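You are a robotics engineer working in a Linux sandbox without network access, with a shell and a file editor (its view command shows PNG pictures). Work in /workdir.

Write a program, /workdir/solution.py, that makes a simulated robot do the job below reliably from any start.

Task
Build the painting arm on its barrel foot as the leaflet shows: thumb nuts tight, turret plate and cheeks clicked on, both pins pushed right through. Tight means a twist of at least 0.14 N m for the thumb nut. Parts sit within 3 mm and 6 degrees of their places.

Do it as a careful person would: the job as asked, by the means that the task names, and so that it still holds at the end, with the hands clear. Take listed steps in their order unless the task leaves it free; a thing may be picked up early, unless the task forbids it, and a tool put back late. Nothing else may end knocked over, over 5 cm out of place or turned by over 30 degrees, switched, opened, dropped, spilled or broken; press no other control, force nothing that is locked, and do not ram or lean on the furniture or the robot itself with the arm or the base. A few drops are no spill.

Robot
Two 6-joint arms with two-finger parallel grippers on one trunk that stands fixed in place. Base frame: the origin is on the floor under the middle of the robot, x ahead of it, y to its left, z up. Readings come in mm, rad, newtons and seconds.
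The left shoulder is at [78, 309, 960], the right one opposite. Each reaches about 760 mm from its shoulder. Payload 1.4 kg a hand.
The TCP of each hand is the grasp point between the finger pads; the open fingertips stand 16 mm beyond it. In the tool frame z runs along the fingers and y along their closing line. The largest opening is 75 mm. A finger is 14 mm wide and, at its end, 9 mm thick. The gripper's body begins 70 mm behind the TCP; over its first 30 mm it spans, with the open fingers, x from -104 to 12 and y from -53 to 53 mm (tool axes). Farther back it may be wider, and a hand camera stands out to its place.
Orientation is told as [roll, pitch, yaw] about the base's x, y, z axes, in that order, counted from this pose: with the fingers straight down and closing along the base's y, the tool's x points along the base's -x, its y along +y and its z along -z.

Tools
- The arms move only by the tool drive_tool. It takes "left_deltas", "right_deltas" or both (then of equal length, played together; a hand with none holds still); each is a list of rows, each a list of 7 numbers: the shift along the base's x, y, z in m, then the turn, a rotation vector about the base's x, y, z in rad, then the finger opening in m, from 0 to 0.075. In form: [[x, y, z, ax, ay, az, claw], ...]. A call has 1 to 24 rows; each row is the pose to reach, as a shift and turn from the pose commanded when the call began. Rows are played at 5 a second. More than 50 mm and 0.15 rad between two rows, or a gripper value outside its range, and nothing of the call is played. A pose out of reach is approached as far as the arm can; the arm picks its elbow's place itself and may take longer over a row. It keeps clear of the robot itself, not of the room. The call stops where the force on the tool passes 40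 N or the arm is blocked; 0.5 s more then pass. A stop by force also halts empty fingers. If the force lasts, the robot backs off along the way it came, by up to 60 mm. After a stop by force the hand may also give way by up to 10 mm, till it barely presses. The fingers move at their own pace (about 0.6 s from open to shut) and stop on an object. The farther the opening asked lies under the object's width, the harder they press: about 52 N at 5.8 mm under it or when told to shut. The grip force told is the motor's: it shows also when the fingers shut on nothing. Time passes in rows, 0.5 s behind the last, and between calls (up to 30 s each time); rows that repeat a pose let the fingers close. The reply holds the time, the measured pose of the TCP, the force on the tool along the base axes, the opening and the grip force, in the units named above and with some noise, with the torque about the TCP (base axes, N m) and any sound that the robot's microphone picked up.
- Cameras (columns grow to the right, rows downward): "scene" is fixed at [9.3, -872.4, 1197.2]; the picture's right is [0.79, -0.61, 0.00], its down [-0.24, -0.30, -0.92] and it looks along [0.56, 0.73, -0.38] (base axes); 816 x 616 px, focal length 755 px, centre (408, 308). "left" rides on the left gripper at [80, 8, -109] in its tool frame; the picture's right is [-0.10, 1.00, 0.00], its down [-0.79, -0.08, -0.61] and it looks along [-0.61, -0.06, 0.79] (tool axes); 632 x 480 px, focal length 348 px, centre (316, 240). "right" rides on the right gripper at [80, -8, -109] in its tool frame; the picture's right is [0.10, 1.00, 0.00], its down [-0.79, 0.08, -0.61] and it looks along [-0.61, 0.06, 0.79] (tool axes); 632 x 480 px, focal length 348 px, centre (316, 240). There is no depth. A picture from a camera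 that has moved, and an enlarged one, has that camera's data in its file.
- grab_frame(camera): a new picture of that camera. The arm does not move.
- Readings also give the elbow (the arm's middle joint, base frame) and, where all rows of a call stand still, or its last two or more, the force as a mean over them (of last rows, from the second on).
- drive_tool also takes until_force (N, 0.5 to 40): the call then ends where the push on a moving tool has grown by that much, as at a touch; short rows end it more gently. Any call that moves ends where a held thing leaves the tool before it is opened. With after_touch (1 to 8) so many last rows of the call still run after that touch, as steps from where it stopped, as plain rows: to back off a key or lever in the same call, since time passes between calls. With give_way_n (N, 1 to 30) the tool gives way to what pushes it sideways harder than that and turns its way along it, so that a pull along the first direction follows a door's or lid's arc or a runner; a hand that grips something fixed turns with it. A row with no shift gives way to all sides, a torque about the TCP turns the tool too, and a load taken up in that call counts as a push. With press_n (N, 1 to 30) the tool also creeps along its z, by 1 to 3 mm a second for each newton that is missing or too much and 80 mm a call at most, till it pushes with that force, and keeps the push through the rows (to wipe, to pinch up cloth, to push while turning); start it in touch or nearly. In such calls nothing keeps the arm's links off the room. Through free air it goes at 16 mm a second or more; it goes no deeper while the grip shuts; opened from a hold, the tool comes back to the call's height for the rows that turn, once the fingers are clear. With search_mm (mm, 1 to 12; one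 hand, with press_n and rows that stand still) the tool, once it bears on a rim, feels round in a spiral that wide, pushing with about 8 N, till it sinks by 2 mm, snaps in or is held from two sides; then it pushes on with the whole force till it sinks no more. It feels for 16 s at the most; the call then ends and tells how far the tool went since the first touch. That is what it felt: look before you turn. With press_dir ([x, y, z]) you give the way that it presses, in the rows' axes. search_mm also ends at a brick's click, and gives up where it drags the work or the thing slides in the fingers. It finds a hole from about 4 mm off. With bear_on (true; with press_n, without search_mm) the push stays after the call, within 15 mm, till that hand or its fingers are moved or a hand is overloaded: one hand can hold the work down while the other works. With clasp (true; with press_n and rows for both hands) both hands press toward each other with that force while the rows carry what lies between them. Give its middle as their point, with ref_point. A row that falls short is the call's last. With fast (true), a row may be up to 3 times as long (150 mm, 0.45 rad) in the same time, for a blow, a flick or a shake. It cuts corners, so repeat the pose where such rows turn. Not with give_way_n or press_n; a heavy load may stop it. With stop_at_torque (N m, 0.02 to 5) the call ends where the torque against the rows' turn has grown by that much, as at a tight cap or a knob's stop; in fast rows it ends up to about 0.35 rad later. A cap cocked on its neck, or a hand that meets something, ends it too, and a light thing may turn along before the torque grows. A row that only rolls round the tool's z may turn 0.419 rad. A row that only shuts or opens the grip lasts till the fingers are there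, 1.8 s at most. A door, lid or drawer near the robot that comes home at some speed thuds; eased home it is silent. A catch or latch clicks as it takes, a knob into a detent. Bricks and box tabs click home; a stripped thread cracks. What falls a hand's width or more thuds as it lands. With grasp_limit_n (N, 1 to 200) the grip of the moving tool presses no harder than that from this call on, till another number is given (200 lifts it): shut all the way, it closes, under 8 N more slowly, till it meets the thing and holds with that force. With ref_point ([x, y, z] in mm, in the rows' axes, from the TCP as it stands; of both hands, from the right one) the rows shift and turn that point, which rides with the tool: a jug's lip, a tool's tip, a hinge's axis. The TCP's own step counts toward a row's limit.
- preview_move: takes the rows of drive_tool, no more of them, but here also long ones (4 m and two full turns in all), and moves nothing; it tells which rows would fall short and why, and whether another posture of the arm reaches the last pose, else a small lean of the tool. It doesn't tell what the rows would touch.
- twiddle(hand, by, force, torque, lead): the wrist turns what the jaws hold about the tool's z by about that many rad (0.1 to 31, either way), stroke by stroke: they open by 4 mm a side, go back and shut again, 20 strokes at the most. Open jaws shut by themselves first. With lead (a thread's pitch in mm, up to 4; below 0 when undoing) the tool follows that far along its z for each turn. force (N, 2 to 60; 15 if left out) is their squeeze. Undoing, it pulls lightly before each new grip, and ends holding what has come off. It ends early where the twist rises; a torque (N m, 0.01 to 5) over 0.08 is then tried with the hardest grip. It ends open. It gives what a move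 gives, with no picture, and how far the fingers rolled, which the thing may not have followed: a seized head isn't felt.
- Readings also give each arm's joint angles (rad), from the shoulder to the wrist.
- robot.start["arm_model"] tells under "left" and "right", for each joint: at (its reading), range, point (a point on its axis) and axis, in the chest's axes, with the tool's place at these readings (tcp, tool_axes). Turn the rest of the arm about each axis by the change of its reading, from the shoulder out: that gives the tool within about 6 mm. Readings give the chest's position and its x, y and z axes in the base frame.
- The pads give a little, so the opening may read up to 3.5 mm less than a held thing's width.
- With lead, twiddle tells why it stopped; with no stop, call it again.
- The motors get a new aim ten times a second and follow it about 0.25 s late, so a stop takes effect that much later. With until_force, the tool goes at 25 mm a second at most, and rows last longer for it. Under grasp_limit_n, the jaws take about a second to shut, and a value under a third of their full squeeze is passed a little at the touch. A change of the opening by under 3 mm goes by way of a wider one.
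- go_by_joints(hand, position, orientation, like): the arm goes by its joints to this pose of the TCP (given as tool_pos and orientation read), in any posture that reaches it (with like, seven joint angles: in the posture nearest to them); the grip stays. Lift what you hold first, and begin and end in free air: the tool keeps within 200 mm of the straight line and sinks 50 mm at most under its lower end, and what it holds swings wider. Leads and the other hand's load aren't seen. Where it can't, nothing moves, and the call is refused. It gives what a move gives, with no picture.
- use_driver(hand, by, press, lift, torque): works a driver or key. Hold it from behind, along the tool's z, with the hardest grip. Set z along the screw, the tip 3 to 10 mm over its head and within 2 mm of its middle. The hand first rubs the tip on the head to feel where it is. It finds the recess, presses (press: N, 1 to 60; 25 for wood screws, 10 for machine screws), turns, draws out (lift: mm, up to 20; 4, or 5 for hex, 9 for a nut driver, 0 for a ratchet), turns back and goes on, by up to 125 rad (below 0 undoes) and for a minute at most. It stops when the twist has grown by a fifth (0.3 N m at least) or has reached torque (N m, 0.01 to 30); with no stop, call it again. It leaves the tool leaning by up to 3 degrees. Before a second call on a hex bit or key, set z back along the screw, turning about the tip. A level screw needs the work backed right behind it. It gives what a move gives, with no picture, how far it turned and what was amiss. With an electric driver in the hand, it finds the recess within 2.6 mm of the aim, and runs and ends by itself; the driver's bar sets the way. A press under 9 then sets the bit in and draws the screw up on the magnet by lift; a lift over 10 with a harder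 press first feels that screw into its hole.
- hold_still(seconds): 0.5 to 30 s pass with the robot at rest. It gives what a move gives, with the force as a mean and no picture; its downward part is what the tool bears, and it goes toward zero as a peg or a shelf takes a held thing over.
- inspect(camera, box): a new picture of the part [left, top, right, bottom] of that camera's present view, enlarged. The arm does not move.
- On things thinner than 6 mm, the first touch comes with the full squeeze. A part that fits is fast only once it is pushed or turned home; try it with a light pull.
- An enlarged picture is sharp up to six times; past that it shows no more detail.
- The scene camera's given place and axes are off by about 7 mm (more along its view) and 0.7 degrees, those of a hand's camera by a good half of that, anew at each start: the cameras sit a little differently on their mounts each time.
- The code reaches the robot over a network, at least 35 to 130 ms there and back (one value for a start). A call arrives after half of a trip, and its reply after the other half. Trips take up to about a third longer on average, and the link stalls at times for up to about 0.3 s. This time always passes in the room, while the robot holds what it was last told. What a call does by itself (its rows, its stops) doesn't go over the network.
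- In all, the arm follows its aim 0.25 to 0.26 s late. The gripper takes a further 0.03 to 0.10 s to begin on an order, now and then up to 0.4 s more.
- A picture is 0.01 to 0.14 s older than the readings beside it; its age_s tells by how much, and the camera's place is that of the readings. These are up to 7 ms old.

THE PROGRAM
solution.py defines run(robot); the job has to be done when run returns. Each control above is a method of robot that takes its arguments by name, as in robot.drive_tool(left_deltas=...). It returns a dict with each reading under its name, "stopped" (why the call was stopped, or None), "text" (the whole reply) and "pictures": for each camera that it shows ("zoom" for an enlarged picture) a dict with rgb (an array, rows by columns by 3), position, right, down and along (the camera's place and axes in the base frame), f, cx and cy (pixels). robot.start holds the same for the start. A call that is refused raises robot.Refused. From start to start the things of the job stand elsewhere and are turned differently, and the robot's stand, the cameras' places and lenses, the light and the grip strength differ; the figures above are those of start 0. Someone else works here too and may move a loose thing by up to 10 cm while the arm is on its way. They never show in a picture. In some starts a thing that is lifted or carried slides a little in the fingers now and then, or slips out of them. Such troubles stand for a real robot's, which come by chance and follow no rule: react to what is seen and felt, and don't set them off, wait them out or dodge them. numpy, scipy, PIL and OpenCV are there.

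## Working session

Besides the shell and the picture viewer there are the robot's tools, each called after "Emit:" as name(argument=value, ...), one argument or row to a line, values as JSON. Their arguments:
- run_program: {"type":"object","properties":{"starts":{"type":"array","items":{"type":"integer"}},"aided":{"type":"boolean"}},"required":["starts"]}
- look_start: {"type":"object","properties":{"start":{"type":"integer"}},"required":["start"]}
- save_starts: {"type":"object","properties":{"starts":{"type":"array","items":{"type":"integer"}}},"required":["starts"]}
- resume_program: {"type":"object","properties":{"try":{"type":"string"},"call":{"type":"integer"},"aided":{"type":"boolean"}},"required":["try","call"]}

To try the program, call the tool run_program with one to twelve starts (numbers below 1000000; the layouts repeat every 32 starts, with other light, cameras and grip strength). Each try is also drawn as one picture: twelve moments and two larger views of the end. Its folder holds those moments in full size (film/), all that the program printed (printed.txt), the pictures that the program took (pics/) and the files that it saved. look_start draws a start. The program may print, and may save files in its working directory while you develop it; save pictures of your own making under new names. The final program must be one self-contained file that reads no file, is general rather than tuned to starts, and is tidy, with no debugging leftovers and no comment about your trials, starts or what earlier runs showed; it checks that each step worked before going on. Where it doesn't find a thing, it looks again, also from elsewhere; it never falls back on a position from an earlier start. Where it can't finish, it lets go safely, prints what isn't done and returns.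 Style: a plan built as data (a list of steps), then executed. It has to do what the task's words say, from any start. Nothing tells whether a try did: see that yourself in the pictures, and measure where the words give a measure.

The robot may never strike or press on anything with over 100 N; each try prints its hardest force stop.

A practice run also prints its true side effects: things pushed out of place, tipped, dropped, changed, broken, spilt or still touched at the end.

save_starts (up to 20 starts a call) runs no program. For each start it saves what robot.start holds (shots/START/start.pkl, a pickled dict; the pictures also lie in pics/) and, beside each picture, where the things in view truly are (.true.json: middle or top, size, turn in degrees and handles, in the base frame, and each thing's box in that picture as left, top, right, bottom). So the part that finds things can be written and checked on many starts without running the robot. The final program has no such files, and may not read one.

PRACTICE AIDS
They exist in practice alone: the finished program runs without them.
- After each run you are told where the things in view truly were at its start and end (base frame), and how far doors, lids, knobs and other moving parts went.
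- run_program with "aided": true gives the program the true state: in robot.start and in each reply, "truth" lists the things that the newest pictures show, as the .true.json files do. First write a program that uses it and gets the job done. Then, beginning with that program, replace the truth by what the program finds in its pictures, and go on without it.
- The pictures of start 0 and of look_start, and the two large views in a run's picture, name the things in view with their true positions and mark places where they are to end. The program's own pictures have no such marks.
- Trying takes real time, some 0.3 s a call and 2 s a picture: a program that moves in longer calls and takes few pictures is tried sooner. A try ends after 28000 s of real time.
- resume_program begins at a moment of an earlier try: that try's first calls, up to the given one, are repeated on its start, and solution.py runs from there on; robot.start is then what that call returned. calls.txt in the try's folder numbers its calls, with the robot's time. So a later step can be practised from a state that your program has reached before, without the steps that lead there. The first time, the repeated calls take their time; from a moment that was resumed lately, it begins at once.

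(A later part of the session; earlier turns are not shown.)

```bash
cd /workdir; cat src/20_kit.py src/25_arm.py
```

```text
# ---------------------------------------------------------------- the kit
# Places are in the mat's frame: its origin is on the mat under the barrel's middle, its axes lie as the
# robot's do. Each part's own frame is turned as it is in the finished arm.

RANDOM = np.random.default_rng(0)
MAT_HEIGHT, TABLE, TABLE_EDGE = 752.0, -12.0, -214.0
MAKESHIFT = 1.0


def mirrored(body, *axes):
    bodies = [np.asarray(body, float)]
    for axis in axes:
        bodies += [b * np.where(np.arange(b.shape[1]) == axis, -1, 1) for b in bodies]
    return bodies


def through(outline, lo, hi, axis=2):
    return [mark(outline, lo, axis, -1), mark(outline, hi, axis, 1)]


def turns(count, axis=EZ):
    return [pose(R=rot(axis * 2 * np.pi * k / count)) for k in range(count)]


def either_way_up(variants, height):
    return variants + [pose((0, 0, height), rx(np.pi)) @ V for V in variants]


def across(axis, width, *points, cost=0.0):
    """Grips as (point between the pads, closing axis, width, cost), the better ones first."""
    return [(vec(*p), axis, width, cost + 0.1 * k) for k, p in enumerate(points)]


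def by_the_tips(axis, width, *points):
    """Shallow grips, for a part that lies flat on the mat."""
    return [(vec(*p), axis, width, 0.9) for p in points]


def at_a_pinch(axis, width, *points):
    """Grips that only serve to get a part out of an awkward place."""
    return across(axis, width, *points, cost=MAKESHIFT)


class Kind:
    """A sort of part: its shape, colour, grips, and the turns that leave it looking the same."""

    def __init__(self, colour, bodies, marks, grips, variants=None, step=1.0, tinted=slice(None)):
        self.colour, self.grips, self.variants = colour, grips, variants or turns(1)
        self.shape = Shape(bodies, marks, step)
        inside = RANDOM.uniform(self.shape.corners.min(0), self.shape.corners.max(0), (900, 3))
        inside = inside[self.shape.distance(inside) < -0.5][:150]
        in_colour = np.min([solid.distance(inside) for solid in self.shape.solids[tinted]], 0) < 0
        self.tinted, self.untinted = inside[in_colour], inside[~in_colour]
        self.tinted_corners = np.vstack([solid.corners for solid in self.shape.solids[tinted]])
        self.flips = []
        for axis in (0 * EX, EX, EY, EZ):
            flip = nudged(pose(), np.r_[0, 0, 0, np.pi * axis], self.shape.centre)
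            if not any(np.allclose((known @ V)[:3, :3], flip[:3, :3]) for known in self.flips for V in self.variants):
                self.flips.append(flip)
        volumes = [ConvexHull(s.corners).volume for s in self.shape.solids]
        self.middle, self.bulk = np.average([s.corners.mean(0) for s in self.shape.solids], 0, volumes), sum(volumes)

    def symmetry(self, T):
        """In how many turns about the vertical it looks the same when it lies so."""
        return sum(angle(T[2, :3], T[2, :3] @ V[:3, :3]) < 0.01 for V in self.variants)

    def rests(self):
        """The ways it can lie on a level at z = 0, each with the lean that would tip it."""
        hull, rests, downs = ConvexHull(self.shape.corners), [], []
        for plane in np.unique(hull.equations.round(3) + 0.0, axis=0):
            T = pose(R=aligning(plane[:3], -EZ) if plane[2] < 0.999 else rx(np.pi))
            corners = put(T, self.shape.corners) - put(T, self.middle)
            height = -corners[:, 2].min()
            foot = corners[corners[:, 2] < 0.3 - height, :2]
            lean = np.arctan2(-ConvexHull(foot, qhull_options="QJ").equations[:, 2].max(), height)
            if lean > 4 * DEG and not any(angle(V[:3, :3] @ plane[:3], d) < 0.14 for d in downs for V in self.variants):
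                downs.append(plane[:3])
                rests.append((shifted(T, height * EZ - put(T, self.middle)), lean))
        return rests


def pin(colour, length):
    head = prism(circle(0, 0, 7.55, 8, np.pi / 8), -12, 0, 0)
    shaft = turned(0, 0, [(3, 0), (3, length - 2.4), (1.4, length)], 0)
    grips = across(EY, 14, (-7, 0, 0), (-9, 0, 0))
    return Kind(colour, [head, shaft], [], grips, turns(8, EX), 0.8, slice(1))


def forearm():
    def bar(*outline):
        return prism(outline, -3.85, 3.85, 0)

    bodies = [box(-9.85, 9.85, 16.1, 57.7, -16.7, 11.9), bar(*rect(-12.35, 12.35, -11.8, 10.1)),
              bar((12.35, 10.1), (16.1, 10.1), (16.1, -16.7), (13.4, -16.7), (12.35, -15.7)),
              bar((-12.35, 10.1), (-16.9, 10.1), (-51.9, 8.3), (-51.9, -13.1), (-16.9, -16.7), (-13.4, -16.7),
                  (-12.35, -15.7)),
              bar((-51.9, 2.1), (-93.8, 2.1), (-93.8, -8.7), (-51.9, -13.1)),
              bar((-89.85, 2.1), (-77.95, 2.1), (-77.95, 20.5), (-79, 21.6), (-88.8, 21.6), (-89.85, 20.5))]
    marks = through(circle(0, 0, 3.25), -3.85, 3.85, 0) + through(rect(22, 52.2, -8.9, 5.3), -9.85, 9.85, 0)
    grips = (across(EX, 20, (0, 26, 3), (0, 37, 0), (0, 48, 0)) + across(EX, 8, (0, -26, 2), (0, -40, 0))
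             + across(EZ, 28.6, (0, 26, -2.4), (0, 37, -2.4), (0, 48, -2.4), (3, 30, -2.4), (-3, 30, -2.4))
             + across(EZ, 22, (0, 0, -0.85)) + at_a_pinch(EZ, 26, (0, -28, -2.9), (2, -28, -2.9), (-2, -28, -2.9))
             + at_a_pinch(EZ, 24, (0, -42, -2.6), (2, -42, -2.6), (-2, -42, -2.6)) + at_a_pinch(EX, 8, (0, -60, -3))
             + at_a_pinch(EY, 12, (0, -83.9, 14), (0, -83.9, 18), (3, -83.9, 14), (-3, -83.9, 14)))
    return Kind("red", bodies, marks, grips, tinted=slice(1))


@dataclass(eq=False)
class Part:
    """One part: its pose, the covariance of that, and its pose in the tool's frame while it is held."""
    kind: Kind
    T: np.ndarray
    cov: np.ndarray | None
    in_hand: np.ndarray | None = None
    settling: np.ndarray | None = None    # the pose in the hand that it may yet turn to, if it is held askew
    bound_for: tuple = ()    # the places that it may fall into if it is dropped
    clarity: float = 0.0    # how well the fixed camera last showed it there
    handled: bool = False
    stuck: bool = False
    clicked: bool = False

    @property
    def shape(self):
        return self.kind.shape

    @property
    def centre(self):
        return put(self.T, self.shape.centre)


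SERVO = Kind(
    "red",
    [box(-9.85, 9.85, -9.9, 29.9, 30.4, 39.1), box(-9.85, 9.85, -16.9, 36.9, 28, 30.4),
     box(-9.85, 9.85, -9.9, 29.9, 0, 28), turned(0, 0, [(5.5, 39.1), (5.5, 50.9)]),
     np.r_[box(-3.85, 3.85, -3.85, 3.85, 50.9, 58.2), layer(rect(-2.65, 2.65, -2.65, 2.65), 59.8)]],
    through(rect(-5.2, 24.9, 6.6, 20.9), -9.85, 9.85, 0),
    across(EX, 20, (0, 12, 35), (0, 12, 37), (0, 22, 35), (0, 0, 35), (0, 10, 24)) + across(EY, 40, (0, 10, 18))
    + by_the_tips(EY, 53.8, (0, 10, 29.2), (2, 10, 30), (-2, 10, 30))
    + at_a_pinch(EY, 40, (0, 10, 39), (0, 10, 10)) + at_a_pinch(EX, 20, (0, 10, 10))
    + at_a_pinch(EZ, 39.1, (0, 21, 19.5), (4, 21, 19.5), (-4, 21, 19.5)),
    tinted=slice(2))
BATTERY = Kind(
    "orange", [box(-13, 13, -8.45, 8.45, 0, 45.9), *mirrored(turned(6.4, 0, [(2.95, 45.9), (2.95, 48.3)]), 0)],
    [mark(rect(-10, 10, 23.3, 35), s * 8.45, 1, s, 0.4) for s in (1, -1)],
    across(EX, 26, (0, 0, 36), (0, 0, 40), (0, 0, 28)) + across(EY, 17, (0, 0, 36), (0, 0, 40), (0, 0, 28))
    + at_a_pinch(EX, 26, (0, 2, 22), (0, 2, 12)) + at_a_pinch(EY, 17, (4, 0, 22), (4, 0, 12))
    + at_a_pinch(EZ, 48.3, (0, 0, 24.15), (3, 0, 24.15), (0, 3, 24.15)),
    turns(2), tinted=slice(1))
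SPACER = Kind("white", [turned(0, 0, [(7.45, 0), (7.45, 11.9)])], through(circle(0, 0, 3.35), 0, 11.9),
              across(EY, 15, (0, 0, 6), (0, 0, 8)) + by_the_tips(EY, 15, (2, 0, 8)) + at_a_pinch(EZ, 12, (0, 0, 6)),
              either_way_up(turns(24), 11.9), 0.7)
BRIDGE = Kind(
    "white", [prism(np.vstack(mirrored([(52.95, 11.9), (45, 19.9)], 0, 1)), 0, 4.9)],
    [m for x, r in ((-42, 3.6), (0, 6.4), (42, 3.6)) for m in through(circle(x, 0, r), 0, 4.9)],
    across(EY, 40, *[(s * x, 0, z) for x in (23, 28, 34) for z in (2.5, 5) for s in (1, -1)])
    + by_the_tips(EY, 40, (23, 0, 7.5), (-23, 0, 7.5)) + at_a_pinch(EZ, 5, (0, 12, 2.45)),
    either_way_up(turns(2), 4.9))
NUT = Kind("brass", [turned(0, 0, [(9.65, 3), (9.65, 13)]), turned(0, 0, [(7.5, 0), (7.5, 3)])],
           through(circle(0, 0, 3.35), 0, 13),
           across(EY, 19.5, (0, 0, 8), (0, 0, 10)) + by_the_tips(EY, 19.5, (0, 0, 4.5)) + at_a_pinch(EZ, 13, (0, 0, 6.5)),
           turns(24), 0.8)
RING = Kind("green", [turned(0, 0, [(21.9, 0), (21.9, 5.9)], n=32)], through(circle(0, 0, 6.05), 0, 5.9),
            across(EY, 44, (0, 0, 3), (0, 0, 4.5)) + by_the_tips(EY, 44, (0, 0, 7), (3, 0, 7.5)),
            either_way_up(turns(24), 5.9))
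TURRET = Kind(
    "wood",
    [prism(np.vstack(mirrored([(28.5, -9.7), (24.2, -20.15), (16.1, -28.2), (5.7, -32.5), (28.5, 22.6),
                               (24.2, 33.05), (16.1, 41.15), (5.7, 45.5)], 0)), 0, 9.9)],
    [*through(rect(-4.05, 4.05, -4.05, 4.05), 0, 9.9), mark(rect(-8.4, 8.4, 12.1, 36.9), 9.9, weight=0.5),
     *[mark(slot, 9.9, weight=0.5) for slot in mirrored(rect(11.8, 18.4, 12.1, 36.9), 0)]],
    across(EX, 57, (0, 19, 6), (0, 21, 6), (0, 19, 9), (0, 6, 6)) + by_the_tips(EX, 57, (0, 6, 1)))
CHEEK = Kind(
    "dark", [prism(np.vstack(mirrored([(17.95, 9.9), (17.95, 31.9), (8.9, 53.9)], 0)), -2.9, 2.9, 0),
             box(-2.9, 2.9, -12, 12, 0, 9.9)],
    through(circle(0, 41.8, 3.35), -2.9, 2.9, 0),
    across(EY, 36, (0, 0, 23), (0, 0, 27)) + across(EX, 6, (0, 0, 44), (0, 0, 48))
    + by_the_tips(EY, 36, (3, 0, 23), (5, 0, 25)),
    turns(2))
LINK = Kind(
    "dark", [box(-11.8, 11.8, -11.8, 11.8, 6, 88), box(-8, 8, -11.8, 11.8, 0, 6),
             *mirrored(prism([(4.25, 88), (11.8, 88), (11.8, 114), (5.1, 114), (4.25, 113)], -11.8, 11.8, 1), 0)],
    [m for o in (circle(0, 38.2, 3.25), circle(0, 100.2, 3.25), rect(-7.2, 7.2, 56.8, 83.3))
     for m in through(o, -11.8, 11.8, 0)],
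    across(EY, 24, (0, 0, 98), (0, 0, 106), (0, 0, 78)) + across(EX, 24, (0, 0, 98), (0, 0, 106), (0, 0, 78)),
    turns(2))
SHOULDER_PIN, ELBOW_PIN, FOREARM = pin("brass", 44), pin("white", 32), forearm()
BLOCK = Kind(
    "wood", [box(-15.95, 15.95, -26.95, 28.95, 0, 21.8)],
    [mark(rect(-12.1, 12.1, 11.6, 24.5), 21.8), *through(rect(-4.2, 4.2, -6.2, 6.2), 0, 21.8),
     *through(circle(0, -18, 4.2), 0, 21.8)],
    across(EX, 32, (0, 0, 12), (0, 0, 16), (0, -12, 13), (0, 12, 13), (0, 0, 7))
    + across(EY, 56, (0, 1, 15), (0, 1, 11), (5, 1, 13), (-5, 1, 13), (10, 1, 13), (-10, 1, 13))
    + across(EZ, 22, (0, -9, 11), (8, -9, 11), (-8, -9, 11)))
WRIST_SERVO = Kind(
    "blue", [box(-11.35, 11.35, -6, 6, 0, 22.4), box(-15.8, 15.8, -6, 6, 16, 18.2),
             turned(5.55, 0, [(5.8, 22.4), (5.8, 26.5)]), turned(5.55, 0, [(2.4, 26.5), (2.4, 29.9)])],
    [], across(EY, 12, (1, 0, 20), (1, 0, 22), (0, 0, 14)) + across(EX, 22.7, (0, 0, 9), (0, 0, 6))
    + across(EX, 31.6, (0, 0, 17), (0, 2, 17), (0, -2, 17), cost=0.5) + at_a_pinch(EY, 12, (0, 0, 6), (6, 0, 11), (-6, 0, 11))
    + at_a_pinch(EZ, 29.9, (5, 0, 15)) + at_a_pinch(EZ, 22.4, (-10, 0, 11.2), (-10, 2, 11.2), (-10, -2, 11.2)),
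    step=0.7, tinted=slice(3))
BRUSH = Kind("pink", [turned(0, 0, [(6.45, 0), (6.45, 21.9)]), turned(0, 0, [(3.5, 0), (3.5, -60), (1, -68)])], [],
             across(EY, 13, (0, 0, 12), (0, 0, 15)), turns(24), tinted=slice(1))

BARREL = Kind(
    "dark",
    [turned(0, 0, zip((54, 57.4, 59.5, 59, 55.7), np.linspace(6, 46, 5)), n=64),
     *mirrored(turned(42, 0, [(2.95, 46), (2.95, 74.5), (2, 76.2)]), 0), box(-62, 62, -62, 62, 0, 5.9)],
    [mark(rect(-11.55, 11.55, -11.5, 31.5), 46), mark(rect(-14.5, 14.5, -43.4, -23.8), 46)], [], step=1.5)
MAT = Shape(
    [box(-179.8, 119.8, -359.8, 319.8, TABLE, 0), *mirrored(box(46.6, 70.2, 62.3, 70.2, 0, 7.8), 0, 1),
     *mirrored(box(62.3, 70.2, 46.6, 62.3, 0, 7.8), 0, 1), box(61.6, 98.4, -338.4, -301.6, 0, 19.6),
     box(-91.4, -68.6, -321.4, -298.6, 0, 69.8), box(67.1, 92.9, -159.7, -126.1, 0, 5.6),
     box(67.1, 92.9, -254, -246, 0, 12.3), *[box(x - 9.5, x + 9.5, 261.4, 298.6, 0, 10.5) for x in (-5, 70)]],
    step=2.5)
STANDS = Shape(
    [box(-140, -132, y - 4, y + 4, 0, 8) for y in (-130, -190)]
    + [box(-98, -90, -137, -123, 0, 15), box(-110, -102, -197, -183, 0, 15), box(-65, -5, 115, 135, 0, 8),
       box(-42, -18, 193, 217, 0, 8), box(52, 88, 160, 214, 0, 8)], step=2.5)
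CLOTH = Shape([np.r_[layer(rect(160, 420, 280, 580), TABLE), layer(rect(200, 380, 350, 540), 130)]], step=12)
LEAFLET = Shape([prism([(0, TABLE), (105, 250), (260, 250), (260, TABLE)], -520, 280, 1)], step=50)


# ---------------------------------------------------------------- the arms

SIDES = {"right": 1, "left": -1}
DOWN = np.diag([-1.0, 1, -1])
LOW = vec(-2.583, -1.536, 0.035, -1.536, 0.035, -2.059)
HIGH = vec(3.019, 2.059, 3.054, 1.536, 3.107, 2.059)
UPRIGHT, PARKED = vec(0, 0.7, 1.1, 1.3, np.pi / 2, 0), vec(-0.45, -0.15, 1.3, 1.2, np.pi / 2, 0)
WRIST_TO_TCP = vec(44, 0, 166.3)
WIDEST = 75.0
FINGER_SECTIONS = [(16, -5.1, 0, 2.95), (1, -18.3, 0, 5.3), (-14, -32.3, 1, 8.4), (-29, -44.8, 1.75, 15.2),
                   (-42, -62.8, 3.1, 20.1), (-49, -96, 3, 24), (-62, -96, 3, 25)]


def finger(side):
    """One finger with its pad at y = 0."""
    layers = [layer(rect(back, 6.1, side * inner, side * outer), z) for z, back, inner, outer in FINGER_SECTIONS]
    return [np.r_[a, b] for a, b in zip(layers, layers[1:])]


FINGERS = {side: Shape(finger(side)) for side in (1, -1)}
FINGER_STEPS = [(16.3, -7, 8.5), (5.2, -32, 9.7), (-10, -32, 17.5), (-12.7, -53, 17.5), (-33, -81, 23.5), (-47, -96, 26)]
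FINGER_BULK = [box(back, 7, 0, outer, z - 24, z) for z, back, outer in FINGER_STEPS]
FINGER_TIP, FINGER_ROOT = Shape(FINGER_BULK[:2], step=2), Shape(FINGER_BULK[2:], step=4)
PALM = Shape([box(-102, 11, -51, 51, -94, -68), turned(-44, 0, [(29, -92), (29, -192)], n=10),
              box(-94, -70, -18, 18, -112, -92)], step=8)
LENS = Shape([prism(circle(85.7, -120.4, 15.3, 4, 82 * DEG), -20, 20, 1), box(0, 80, -14, 14, -127, -115)], step=8)
LIMBS = [Shape([box(-42, 42, -45, 45, -45, 305)], step=15),
         Shape([np.r_[box(-45, 45, -42, 42, -40, 85), box(200, 282, -42, 42, 22, 96)]], step=15),
         Shape([box(-32, 68, -32, 32, -30, 108)], step=10)]
PLATFORM = Solid(box(-62, 152, -425, 425, -167, -104))
TRUNK = Shape([box(-62, 163, -425, 425, -167, -93), turned(0, 0, [(112, -104), (112, 500)], n=12),
               *mirrored(turned(60, 300, [(62, -104), (62, 50)], n=10), 1)], step=25)


def off_the_trunk(tools):
    """For tool poses from the chest, whether the robot would let the gripper come that near to its platform."""
    points = np.r_[box(-96, 7, -46, 46, -70, -47), box(-32, 7, -30, 30, -10, 5), box(-60, 7, -38, 38, -33, -13)]
    heights = (points @ tools[:, :3, :3].swapaxes(1, 2) + tools[:, None, :3, 3]) @ PLATFORM.normals.T
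    return norm((heights + PLATFORM.offsets).clip(0), axis=2).min(1) > 28


def fingers_at(T, opening):
    return [(FINGERS[side], T @ pose((0, side * opening / 2, 0))) for side in (1, -1)]


def limb_poses(side, q):
    """Upper arm, forearm, wrist and tool for these joint angles, from the chest."""
    A = rz(side * q[0])
    upper = pose(vec(60, -300 * side, 0) + 20 * A[:, 0], A @ ry(q[1]))
    fore = pose(put(upper, (0, 0, 264)), A @ ry(q[1] + q[2] - np.pi / 2))
    W = A @ ry(q[1] + q[2] + q[3] - np.pi)
    wrist = pose(put(fore, (245, 0, 60)) - 74 * W[:, 2], W)
    R = W @ rx(-side * (q[4] - np.pi / 2)) @ rz(-side * q[5]) @ DOWN
    return upper, fore, wrist, pose(wrist[:3, 3] + R @ WRIST_TO_TCP, R)


def joint_axes(side, q):
    """A point on each joint's axis, its direction, and the torque (N m) that the arm's weight puts on it."""
    upper, fore, wrist, tool = limb_poses(side, q)
    points = np.array([(60, -300 * side, 0), upper[:3, 3], fore[:3, 3], put(wrist, (0, 0, 74)), *[wrist[:3, 3]] * 2])
    axes = np.array([side * EZ, *[upper[:3, 1]] * 3, -side * wrist[:3, 0], side * tool[:3, 2]])
    centres = np.r_[(points[1:4] + points[2:5]) / 2, [points[4] + 70 * tool[:3, 2]]]
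    borne = vec(1.5, 1.0, 0.5, 0.9) * (vec(1, 2, 3, 5) >= np.arange(6)[:, None])
    levers = (borne[..., None] * (centres - points[:, None])).sum(1)
    return points, axes, 9.81e-3 * (np.cross(levers, -EZ) * axes).sum(1)


def joints_for(side, T):
    """The joint angles for tool poses (..., 4, 4) from the chest; nan where there are none."""
    R = T[..., :3, :3]
    w = T[..., :3, 3] - R @ WRIST_TO_TCP - (60, -300 * side, 0)
    bearing = np.arctan2(w[..., 1], w[..., 0])
    c, s, U = np.cos(bearing)[..., None], np.sin(bearing)[..., None], R * (-1, 1, -1)
    ahead, left, up = c * U[..., 0, :] + s * U[..., 1, :], c * U[..., 1, :] - s * U[..., 0, :], U[..., 2, :]
    pitch = np.arctan2(ahead[..., 2], up[..., 2])
    front = np.cos(pitch)[..., None] * ahead - np.sin(pitch)[..., None] * up
    r, z = np.hypot(w[..., 0], w[..., 1]) - 20 + 74 * np.sin(pitch), w[..., 2] + 74 * np.cos(pitch)
    forearm_length = np.hypot(245, 60)
    cos = (r * r + z * z - 264 ** 2 - forearm_length ** 2) / (2 * 264 * forearm_length)
    bend = np.where(np.abs(cos) < 0.99, np.arccos(cos.clip(-1, 1)), np.nan)
    shoulder = np.arctan2(r, z) - np.arctan2(forearm_length * np.sin(bend), 264 + forearm_length * cos)
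    elbow = bend + np.arctan2(60, 245)
    return np.stack([side * bearing, shoulder, elbow, np.pi + pitch - shoulder - elbow,
                     np.pi / 2 + side * np.arcsin(left[..., 2].clip(-1, 1)),
                     side * np.arctan2(front[..., 1], front[..., 0])], -1)


def leeway(q):
    """How far the nearest joint is from its end."""
    return np.nan_to_num(np.minimum(q - LOW, HIGH - q).min(-1), nan=-1.0)


class Arm:
    """One arm: where its tool truly is for given joint readings, learned from its camera's pictures.

    The errors are a Kalman filter's state: joint offsets, sag under the arm's weight, the shoulder's place,
    the camera's mount, a local rest that changes slowly with the posture, and the encoders' rounding.
    """
    OFFSET, SAG, BASE, MOUNT, LOCAL, ROUNDING = (slice(k, k + 6) for k in range(0, 36, 6))
    LOCAL_SPREAD, ROUNDING_SPREAD = spread(0.7, 0.12), np.eye(6) * 0.0007 ** 2

    def __init__(self, hand, chest, mount):
        self.hand, self.side, self.chest, self.mount = hand, SIDES[hand], chest, mount
        self.errors = np.zeros(36)
        self.errors[self.SAG] = (0, 0.0008, 0.002, 0.009, 0.025, 0)
        self.cov = block_diag(np.diag((vec(0.6, 0.8, 1.0, 2, 2, 2) * DEG) ** 2),
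                              np.diag(vec(0, 0.0006, 0.003, 0.005, 0.01, 0) ** 2), spread((9, 12, 4), 0.5),
                              spread(1.5, 0.4), self.LOCAL_SPREAD, self.ROUNDING_SPREAD)
        self.q = self.aim = None
        self.aim_checks = 0
        self.opening = self.width = WIDEST
        self.load = None

    def take(self, reply):
        """Takes in the readings of a reply."""
        q = np.delete(reply[self.hand + "_joint angles"], 2)
        self.read = pose(reply[self.hand + "_tool_pos"],
                         Rotation.from_euler("xyz", reply[self.hand + "_orientation"]).as_matrix() @ DOWN)
        self.width = reply[self.hand + "_width"]
        self.force = vec(*reply.get(self.hand + "_mean force", reply[self.hand + "_force"]))
        self.torque = vec(*reply[self.hand + "_wrist_torque"])
        if self.q is not None and (q != self.q).any():
            kept = np.ones(36)
            kept[self.LOCAL], kept[self.ROUNDING] = np.exp(-norm(q - self.q) / 0.5), 0
            self.errors *= kept
            self.cov *= np.outer(kept, kept)
            self.cov[self.LOCAL, self.LOCAL] += (1 - kept[self.LOCAL][0] ** 2) * self.LOCAL_SPREAD
            self.cov[self.ROUNDING, self.ROUNDING] += self.ROUNDING_SPREAD
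        self.q = q

    def imagined(self, q, width, load):
        """The same arm at other joint readings, with another load."""
        arm = copy.copy(self)
        arm.q, arm.width, arm.load = q, width, load
        return arm

    def shoulder(self):
        return put(self.chest, (60, -300 * self.side, 0))

    def forget_aim(self):
        """Takes the commanded pose (from the chest) to be the one that is read."""
        self.aim, self.aim_checks = limb_poses(self.side, self.q)[3], 1

    def check_aim(self):
        """In free air the readings scatter about the commanded pose."""
        self.aim_checks = min(self.aim_checks + 1, 3)
        self.aim = nudged(self.aim, gap(self.aim, limb_poses(self.side, self.q)[3]) / self.aim_checks)

    def aimed(self):
        """The true pose that the tool is commanded to."""
        return self.tool(joints_for(self.side, self.aim))

    def true_angles(self, q):
        e = self.errors
        return q + e[self.OFFSET] + e[self.ROUNDING] * (q is self.q) + e[self.SAG] * joint_axes(self.side, q)[2]

    def base(self):
        return nudged(self.chest, self.errors[self.BASE], self.shoulder())

    def tool(self, q=None):
        """The tool's true pose on the mat for these readings (the present ones if none)."""
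        T = self.base() @ limb_poses(self.side, self.true_angles(self.q if q is None else q))[3]
        return nudged(T @ nudged(pose(), self.errors[self.MOUNT]), self.errors[self.LOCAL])

    def slopes(self, pivot):
        """How the tool's pose, about the pivot, changes with the errors."""
        def rigid(R, about):
            return np.block([[R, np.cross(R.T, pivot - about).T], [np.zeros((3, 3)), R]])

        points, axes, torques = joint_axes(self.side, self.true_angles(self.q))
        base, T = self.base(), self.tool()
        points, axes = put(base, points), axes @ base[:3, :3].T
        J = np.r_[np.cross(axes, pivot - points).T, axes.T]
        return np.c_[J, J * torques, rigid(np.eye(3), points[0]), rigid(T[:3, :3], T[:3, 3]),
                     rigid(np.eye(3), T[:3, 3]), J]

    def camera(self):
        """The camera's pose and its covariance."""
        T = self.tool() @ self.mount
        H = self.slopes(T[:3, 3])
        return T, H @ self.cov @ H.T

    def learn(self, seen, cov):
        """Takes in a measured pose of the camera."""
        before, H = self.errors.copy(), self.slopes(seen[:3, 3])
        gain = self.cov @ H.T @ np.linalg.inv(H @ self.cov @ H.T + cov)
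        for _ in range(3):
            self.errors = before + gain @ (gap(self.tool() @ self.mount, seen) + H @ (self.errors - before))
        self.cov = self.cov - gain @ H @ self.cov
        self.cov = (self.cov + self.cov.T) / 2

    def rough_joints(self, T):
        """Joint readings for many true tool poses, good enough to plan with."""
        return joints_for(self.side, inv(self.base()) @ T) - (self.true_angles(UPRIGHT) - UPRIGHT)

    def joints(self, T):
        """The joint readings at which the tool truly has this pose; nan if there are none."""
        q = self.rough_joints(T)
        for _ in range(2):
            if leeway(q) > -0.5:
                q = q + self.rough_joints(T) - self.rough_joints(self.tool(q))
        return q

    def bodies(self, q=None):
        """The arm as (shape, pose) bodies: two fingers, palm, lens, then the limbs from the wrist back."""
        q = self.q if q is None else q
        T, base = self.tool(q), self.base()
        limbs = [(shape, base @ P) for shape, P in zip(LIMBS, limb_poses(self.side, self.true_angles(q)))]
        return [*fingers_at(T, self.width), (PALM, T), (LENS, T), *limbs[::-1]]
```

```bash
cd /workdir; cat src/30_vision.py src/35_locate.py
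```

```text
# ---------------------------------------------------------------- pictures and edge fitting

MAT_TINT = vec(-0.08, 0.08)
LIFT = (255 * (np.arange(256) / 255) ** 0.6).astype(np.float32)


def picture_pose(picture):
    u, _, v = np.linalg.svd(np.column_stack([picture["right"], picture["down"], picture["along"]]))
    return pose(picture["position"], u @ v)


def sample(image, uv):
    uv = np.asarray(uv)
    flat = (uv.reshape(len(uv), -1, 2) - 0.5).astype(np.float32)
    values = cv2.remap(image, flat[..., 0], flat[..., 1], cv2.INTER_LINEAR, borderMode=cv2.BORDER_REPLICATE)
    return values.reshape(uv.shape[:-1] + image.shape[2:])


class View:
    """A picture with its camera's pose, and the bodies that may stand in its way."""

    def __init__(self, picture, T, blockers=()):
        self.rgb, self.T, self.blockers = picture["rgb"], T, list(blockers)
        self.f, self.middle = picture["f"], vec(picture["cx"], picture["cy"])
        self.size = vec(*self.rgb.shape[1::-1])
        self.lifted = cv2.GaussianBlur(LIFT[self.rgb], (0, 0), 0.7)
        self.cast, self.masks = None, {}

    def tint(self):
        """Redness, blueness and brightness, as logarithms."""
        r, g, b = np.moveaxis(np.log(cv2.GaussianBlur(self.rgb.astype(np.float32), (0, 0), 1.2) + 4), 2, 0)
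        return np.dstack([r - g, b - g, g])

    def colour_cast(self):
        """How far the commonest light tint where the mat should be is from the mat's own."""
        if self.cast is None:
            tints = sample(self.tint, [self.middle, *self.pixel(GRID[0][self.shows(GRID[0])])])
            tints = tints[tints[:, 2] > 4.3, :2]
            alike = norm(tints[:, None] - tints, axis=2) < 0.03
            self.cast = np.median(tints[alike[alike.sum(1).argmax()]], 0) - MAT_TINT if len(tints) > 15 else np.zeros(2)
        return self.cast

    def mat(self):
        """Where the picture shows the bare, pale blue mat."""
        redness, blueness = np.moveaxis(self.tint[..., :2] - self.colour_cast() - MAT_TINT, 2, 0)
        bare = (np.abs(blueness - redness - 0.07) < 0.15) & (np.abs(blueness + redness) < 0.1) & (self.tint[..., 2] > 3.9)
        return cv2.erode(bare.astype(np.uint8), np.ones((5, 5)), borderValue=0).astype(np.float32)

    @property
    def eye(self):
        return self.T[:3, 3]

    def depth(self, points):
        return (np.asarray(points) - self.eye) @ self.T[:3, 2]

    def pixel(self, points):
        c = (np.asarray(points, float) - self.eye) @ self.T[:3, :3]
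        return self.middle + self.f * c[..., :2] / np.maximum(c[..., 2:], 1.0)

    def ray(self, uv):
        xy = (np.asarray(uv, float) - self.middle) / self.f
        return unit(np.concatenate([xy, np.ones_like(xy[..., :1])], -1) @ self.T[:3, :3].T)

    def on_level(self, uv, z=0.0):
        d = self.ray(uv)
        return self.eye + d * ((z - self.eye[2]) / np.minimum(d[..., 2:], -1e-3))

    def shows(self, points, border=3):
        uv = self.pixel(points)
        return (self.depth(points) > 20) & (uv > border).all(-1) & (uv < self.size - border).all(-1)

    def slopes(self, points, normals, pivot):
        """How many pixels the points move along the normals for each part of a small shift and turn."""
        c = (points - self.eye) @ self.T[:3, :3]
        g = np.c_[normals, -(normals * c[:, :2]).sum(1) / c[:, 2]] * (self.f / c[:, 2:]) @ self.T[:3, :3].T
        return np.c_[g, np.cross(points - pivot, g)]

    def obstacles(self, bodies, centre, radius):
        """What may hide a ball from this view: pieces of the bodies and of the robot."""
        return before(placed(bodies) + placed(self.blockers, 0.7), self.eye, centre, radius)

    def outline(self, shape, T, obstacles, most=350):
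        """The shape's edge points that this view shows: (points, tangents, weights)."""
        to_eye = unit(put(inv(T), self.eye) - shape.points)
        a, b = (to_eye * shape.n1).sum(1), (to_eye * shape.n2).sum(1)
        facing = np.where(shape.smooth, a * b < 0, np.maximum(a, b) > 0.08)
        facing &= np.abs((to_eye * shape.tangents).sum(1)) < 0.96
        index = np.flatnonzero(facing & self.shows(put(T, shape.points), 5))
        index = index[::max(1, len(index) // (2 * most))]
        index = index[~hidden_by(placed([(shape, T)]) + obstacles, self.eye, put(T, shape.points[index]))]
        index = index[np.linspace(0, len(index) - 1, min(most, len(index))).astype(int)]
        weights = shape.weights[index] * np.where(a[index] * b[index] < 0, 1.0, 0.6)
        return put(T, shape.points[index]), shape.tangents[index] @ T[:3, :3].T, weights


class Probes:
    """Search lines across a model's projected lines, with the likely places of the true line on each."""

    def __init__(self, view, points, tangents, weights, pivot, cov, ridge=False):
        uv = view.pixel(points)
        along = unit(view.pixel(points + 0.1 * tangents) - uv)
        self.normals = np.c_[-along[:, 1], along[:, 0]]
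        self.J = view.slopes(points, self.normals, pivot)
        self.weights, self.uv, self.ridge = weights, uv, ridge
        doubt = np.sqrt(((self.J @ cov) * self.J).sum(1))
        self.reach = int(np.clip(2.6 * np.percentile(doubt, 80) + 4, 5, 60))
        across = np.arange(-self.reach, self.reach + 1.0)[:, None] * self.normals[:, None]
        if ridge:
            bases = view.pixel(points[:, None] + np.linspace(-7, 7, 9)[:, None] * tangents[:, None])
            grey = sample(view.lifted, bases[:, :, None] + across[:, None]).mean((1, 3))
            width = max(1.0, view.f / 650)
            strength = (ndimage.gaussian_filter1d(grey, 0.6 * width) - ndimage.gaussian_filter1d(grey, 2.0 * width)).clip(0)
            level, self.sharpness = strength / (strength + 0.35), 0.25 * width
        else:
            bases = uv[:, None] + np.array([-2.0, 0, 2])[:, None] * along[:, None]
            colour = sample(view.lifted, bases[:, :, None] + across[:, None])
            strength = norm(np.gradient(colour.mean(1), axis=1), axis=-1)
            aslant = norm(colour[:, 2] - colour[:, 0], axis=-1) / 4
            clean = (strength - 1.3 * aslant - 0.5).clip(0)
            level, self.sharpness = clean / (clean + 4.0), 0.6
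        before, after = np.roll(strength, 1, 1), np.roll(strength, -1, 1)
        peak = (strength >= before) & (strength > after)
        peak[:, [0, -1]] = False
        self.level = level * peak * np.sqrt(strength / (ndimage.maximum_filter1d(strength, 9, axis=1) + 1e-6))
        bend = np.minimum(before - 2 * strength + after, -1e-6)
        self.places = np.arange(-self.reach, self.reach + 1.0) + (0.5 * (before - after) / bend).clip(-0.5, 0.5)

    def field(self, blur):
        out = self.level.copy()
        for k in range(1, min(int(2 * blur) + 1, self.reach)):
            fall = np.exp(-0.5 * (k / blur) ** 2)
            out[:, k:] = np.maximum(out[:, k:], fall * self.level[:, :-k])
            out[:, :-k] = np.maximum(out[:, :-k], fall * self.level[:, k:])
        return (out - 0.7 * out.mean(1, keepdims=True)) * self.weights[:, None]

    def scores(self, steps, blur):
        index = np.rint(steps @ self.J.T + self.reach).astype(np.int32).clip(0, 2 * self.reach)
        return self.field(blur).ravel()[index + np.arange(len(self.J)) * (2 * self.reach + 1)].sum(1)

    def nearest(self, step, blur):
        """For each line, the offset of its best match and that match's worth."""
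        miss = self.places - (self.J @ step)[:, None]
        worth = self.level / (1 + (miss / blur) ** 2) ** 2
        rows, best = np.arange(len(worth)), worth.argmax(1)
        return self.places[rows, best], worth[rows, best]


class Fit:
    """A fitted pose, its covariance about the pivot, and how well the pictures bear it out (0 to 1)."""

    def __init__(self, T, cov, score=0.0, support=0.0, probes=()):
        self.T, self.cov, self.score, self.support, self.probes = T, cov, score, support, probes

    def doubt(self):
        """The largest deviation in mm and in degrees."""
        return (np.sqrt(np.linalg.eigvalsh(self.cov[:3, :3])[-1]),
                np.sqrt(np.linalg.eigvalsh(self.cov[3:, 3:])[-1]) / DEG)


def search(probes, offset, prior, cov):
    """The step that best lays the model's lines on the pictures', by narrowing random search."""
    total = sum(p.weights.sum() for p in probes)
    J = np.vstack([p.J for p in probes])
    best, cloud = np.zeros(6), cov
    for count in (1500, 500, 300, 300):
        pixels = np.sqrt(((J @ cloud) * J).sum(1).mean())
        if pixels < 0.8:
            break
        steps = best + RANDOM.standard_normal((count, 6)) @ np.linalg.cholesky(cloud).T
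        steps[0] = best
        away = steps + offset
        score = sum(p.scores(steps, max(1.0, pixels / 3)) for p in probes) / total
        order = np.argsort(0.006 * ((away @ prior) * away).sum(1) - score)
        best = steps[order[0]]
        leaders = steps[order[:20]] - best
        cloud = 0.3 * leaders.T @ leaders / 20 + 0.03 * cloud
    return best


def fit_pose(make_probes, T0, cov, pivot, rounds=3):
    """Fits a pose to pictures. The pivot (own frame) is the point that the prior covariance refers to."""
    prior = np.linalg.inv(cov)
    T, doubt, fit = T0, cov, Fit(T0, cov)
    for k in range(rounds):
        probes = make_probes(T, put(T, pivot), doubt)
        if sum(len(p.J) for p in probes) < 12:
            return Fit(T0, cov)
        offset = gap(T0 @ pose(pivot), T @ pose(pivot))
        step = search(probes, offset, prior, doubt) if k < rounds - 1 else np.zeros(6)
        for blur in (3.0, 2.0, 1.5, 1.2, 1.2):
            H, g, support = prior.copy(), -prior @ offset, 0.0
            for p in probes:
                target, worth = p.nearest(step, blur * (0.7 if p.ridge else 1))
                w = worth * p.weights / p.sharpness ** 2 / 4
                H += (p.J * w[:, None]).T @ p.J
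                g += p.J.T @ (w * target)
                support += worth @ p.weights
            step = np.linalg.solve(H, g)
        T = nudged(T, step, put(T, pivot))
        fit = Fit(T, np.linalg.inv(H), support / sum(p.weights.sum() for p in probes), support, probes)
        fit.step = step
        doubt = fit.cov + doubt * (0.15 if k < rounds - 2 else 0.01)
    return fit


def sights_of(views, bodies, centre, radius):
    return [(view, view.obstacles(bodies, centre, radius)) for view in views]


def fit_shape(shape, T0, cov, sights, rounds=3, most=300):
    """Fits a shape's pose to (view, obstacles) pairs. The covariance is taken about the shape's centre."""
    def make_probes(T, about, doubt):
        outlines = [(view, view.outline(shape, T, obstacles, most)) for view, obstacles in sights]
        return [Probes(view, *lines, about, doubt) for view, lines in outlines if len(lines[0]) > 3]

    return fit_pose(make_probes, T0, cov, shape.centre, rounds)


# ---------------------------------------------------------------- where a camera is, from the mat's grid

def grid_lines():
    xs, ys = np.arange(-170.0, 111, CELL), np.arange(-350.0, 311, CELL)
    lengthwise = [(x, y + CELL / 2, 0) for x in xs for y in ys[:-1]]
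    crosswise = [(x + CELL / 2, y, 0) for x in xs[:-1] for y in ys]
    return np.array(lengthwise + crosswise), np.array([EY] * len(lengthwise) + [EX] * len(crosswise))


CELL = 20.0
GRID = grid_lines()


def grid_probes(view, T, pivot, cov):
    points, tangents = put(T, GRID[0]), GRID[1] @ T[:3, :3].T
    ok = view.shows(points, 8) & (view.depth(points) < 1.7 * view.f)
    points, tangents = points[ok], tangents[ok]
    if len(points):
        strip = points[:, None] + np.linspace(-8, 8, 7)[:, None] * tangents[:, None]
        ok = sample(view.mat, view.pixel(strip)).min(1) > 0.9
        if ok.sum() > 3:
            return [Probes(view, points[ok], tangents[ok], np.ones(ok.sum()), pivot, cov, ridge=True)]
    return []


def square_to_grid(view):
    """Turns the view's pose till the grid's lines run along the axes. Tells whether it found enough."""
    grey = view.lifted.mean(2)
    ridges = (cv2.GaussianBlur(grey, (0, 0), 1.0) - cv2.GaussianBlur(grey, (0, 0), 2.2)).clip(0) * view.mat
    lines = cv2.createLineSegmentDetector(0, 1.0, 0.6).detect((ridges * 200).clip(0, 255).astype(np.uint8))[0]
    lines = np.zeros((0, 4)) if lines is None else lines[:, 0] + 0.5
    length = norm(lines[:, :2] - lines[:, 2:], axis=1)
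    lines, length = lines[length > 12], length[length > 12]
    if len(lines) < 12:
        return False
    for blur in (0.12, 0.08, 0.05, 0.03, 0.02, 0.01, 0.01):
        normal = unit(np.cross(view.ray(lines[:, :2]), view.ray(lines[:, 2:])))
        axis = np.eye(3)[np.abs(normal[:, :2]).argmin(1)]
        miss, J = (normal * axis).sum(1), np.cross(normal, axis)
        Jw = J * (length / (1 + (miss / blur) ** 2) ** 2)[:, None]
        view.T = nudged(view.T, np.r_[0, 0, 0, np.linalg.solve(Jw.T @ J + np.eye(3), -Jw.T @ miss)])
    return True


def step_to_grid(view):
    """Shifts a squared view's pose, by under half a cell, till the grid's pitch and lines agree."""
    grey = view.lifted.mean(2)
    rows, columns = np.nonzero(view.mat)
    ridges = (grey - cv2.GaussianBlur(grey, (0, 0), 2.5)).clip(-3, 3)[rows, columns]
    floor = view.on_level(np.c_[columns, rows] + 0.5) - view.eye
    near = norm(floor, axis=1) < 490
    sums = [np.bincount(np.rint(floor[near, k] * 4 + 2000).astype(int), ridges[near], 4001) for k in (0, 1)]
    trials = []
    for scale in np.arange(0.86, 1.14, 0.002):
        bins = (np.arange(-2000, 2001) / 4 * scale % CELL * 2).astype(int) % 40
        folds = [ndimage.gaussian_filter1d(np.bincount(bins, s, 40), 1.0, mode="wrap") for s in sums]
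        trials.append((sum(f.max() for f in folds), scale, [(f.argmax() + 0.5) / 2 for f in folds]))
    _, scale, phases = max(trials)
    shift = (-vec(*phases) - view.eye[:2]) % CELL - CELL / 2
    view.T = shifted(view.T, np.r_[shift, view.eye[2] * (scale - 1)])


def outline_of(view, marks, bodies, most):
    """The edges that the view shows of the marks, which are some of the bodies."""
    lines = [view.outline(s, T, view.obstacles([b for b in bodies if b[0] is not s], put(T, s.centre), s.radius), most)
             for s, T in marks]
    return [np.concatenate(column) for column in zip(*lines)]


def fit_camera(views, cov, bodies, marks, rounds=3, pivot=None):
    """Moves the views of one camera to where the grid and the marks (fixed bodies) show them to be."""
    def make_probes(T, about, doubt):
        probes = [p for view in views for p in grid_probes(view, T, about, doubt)]
        for view, (points, tangents, weights) in outlines:
            ok = view.shows(put(T, points), 5)
            if ok.sum() > 3:
                probes.append(Probes(view, put(T, points[ok]), tangents[ok] @ T[:3, :3].T, weights[ok] / 2, about, doubt))
        return probes

    outlines = [(view, outline_of(view, marks, bodies, 200)) for view in views]
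    fit = fit_pose(make_probes, pose(), cov, views[0].eye if pivot is None else pivot, rounds)
    for view in views:
        view.T = inv(fit.T) @ view.T
    return fit


def cell_scores(view, bodies, reach):
    """How well the fixed edges agree with the view's pose shifted by whole cells: [(score, shift)], best first."""
    scores, (points, tangents, weights) = [], outline_of(view, bodies, bodies, 300)
    for i, j in itertools.product(range(-reach, reach + 1), repeat=2):
        shift = vec(i, j, 0) * CELL
        ok = view.shows(points - shift)
        score = 0.0
        if ok.sum() > 3:
            probes = Probes(view, points[ok] - shift, tangents[ok], weights[ok], view.eye, np.zeros((6, 6)))
            score = probes.scores(np.zeros((1, 6)), 1.0)[0]
        scores.append((score, shift))
    return sorted(scores, key=lambda s: -s[0])


def find_mat(picture):
    """The fixed camera's pose in the mat's frame; None if the mat isn't seen."""
    view = View(picture, picture_pose(picture))
    blueness, light = view.tint[..., 1] - view.tint[..., 0], view.tint[..., 2] > 4.1
    blueness = (blueness - np.median(blueness[light])).clip(-0.1, 0.25) * light
    rim = np.vstack([np.linspace(a, b, 30) for a, b in itertools.pairwise(np.resize(rect(-1, 1, -1, 1), (5, 2)))])
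    inner, outer = (layer((-30, -20) + rim * (vec(150, 340) + reach), 0) for reach in (-14, 20))
    origins = layer(list(itertools.product(range(300, 720, 5), range(-260, 260, 5))), MAT_HEIGHT)
    contrast = np.subtract(*(sample(blueness, view.pixel(origins[:, None] + ring)).mean(1) for ring in (inner, outer)))
    origin, fixed, trials = origins[contrast.argmax()], [(MAT, pose()), (BARREL.shape, pose())], []
    for shift in [(0, 0, 0), (14, 0, 0), (-14, 0, 0), (0, 14, 0), (0, -14, 0)]:
        trial = View(picture, shifted(view.T, -origin - shift))
        fit = fit_camera([trial], spread(8, 0.8), fixed, fixed, rounds=5)
        trials.append((fit.score, trial.T))
    score, T = max(trials, key=lambda trial: trial[0])
    return T if score > 0.25 else None


def true_mount(views, mount):
    """A hand camera's pose on its tool, from pictures of the open fingers (views in the tool's frame)."""
    def make_probes(T, about, doubt):
        probes, fingers = [], fingers_at(T, WIDEST)
        for view, k in itertools.product(views, (0, 1)):
            lines = view.outline(*fingers[k], placed([fingers[1 - k]]))
            sure = (lines[2] == 1) & (put(inv(T), lines[0])[:, 2] > -38)
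            probes.append(Probes(view, *(column[sure] for column in lines), about, doubt))
        return probes

    return inv(fit_pose(make_probes, pose(), spread(5, 0.4), 10 * EZ, 4).T) @ mount
```

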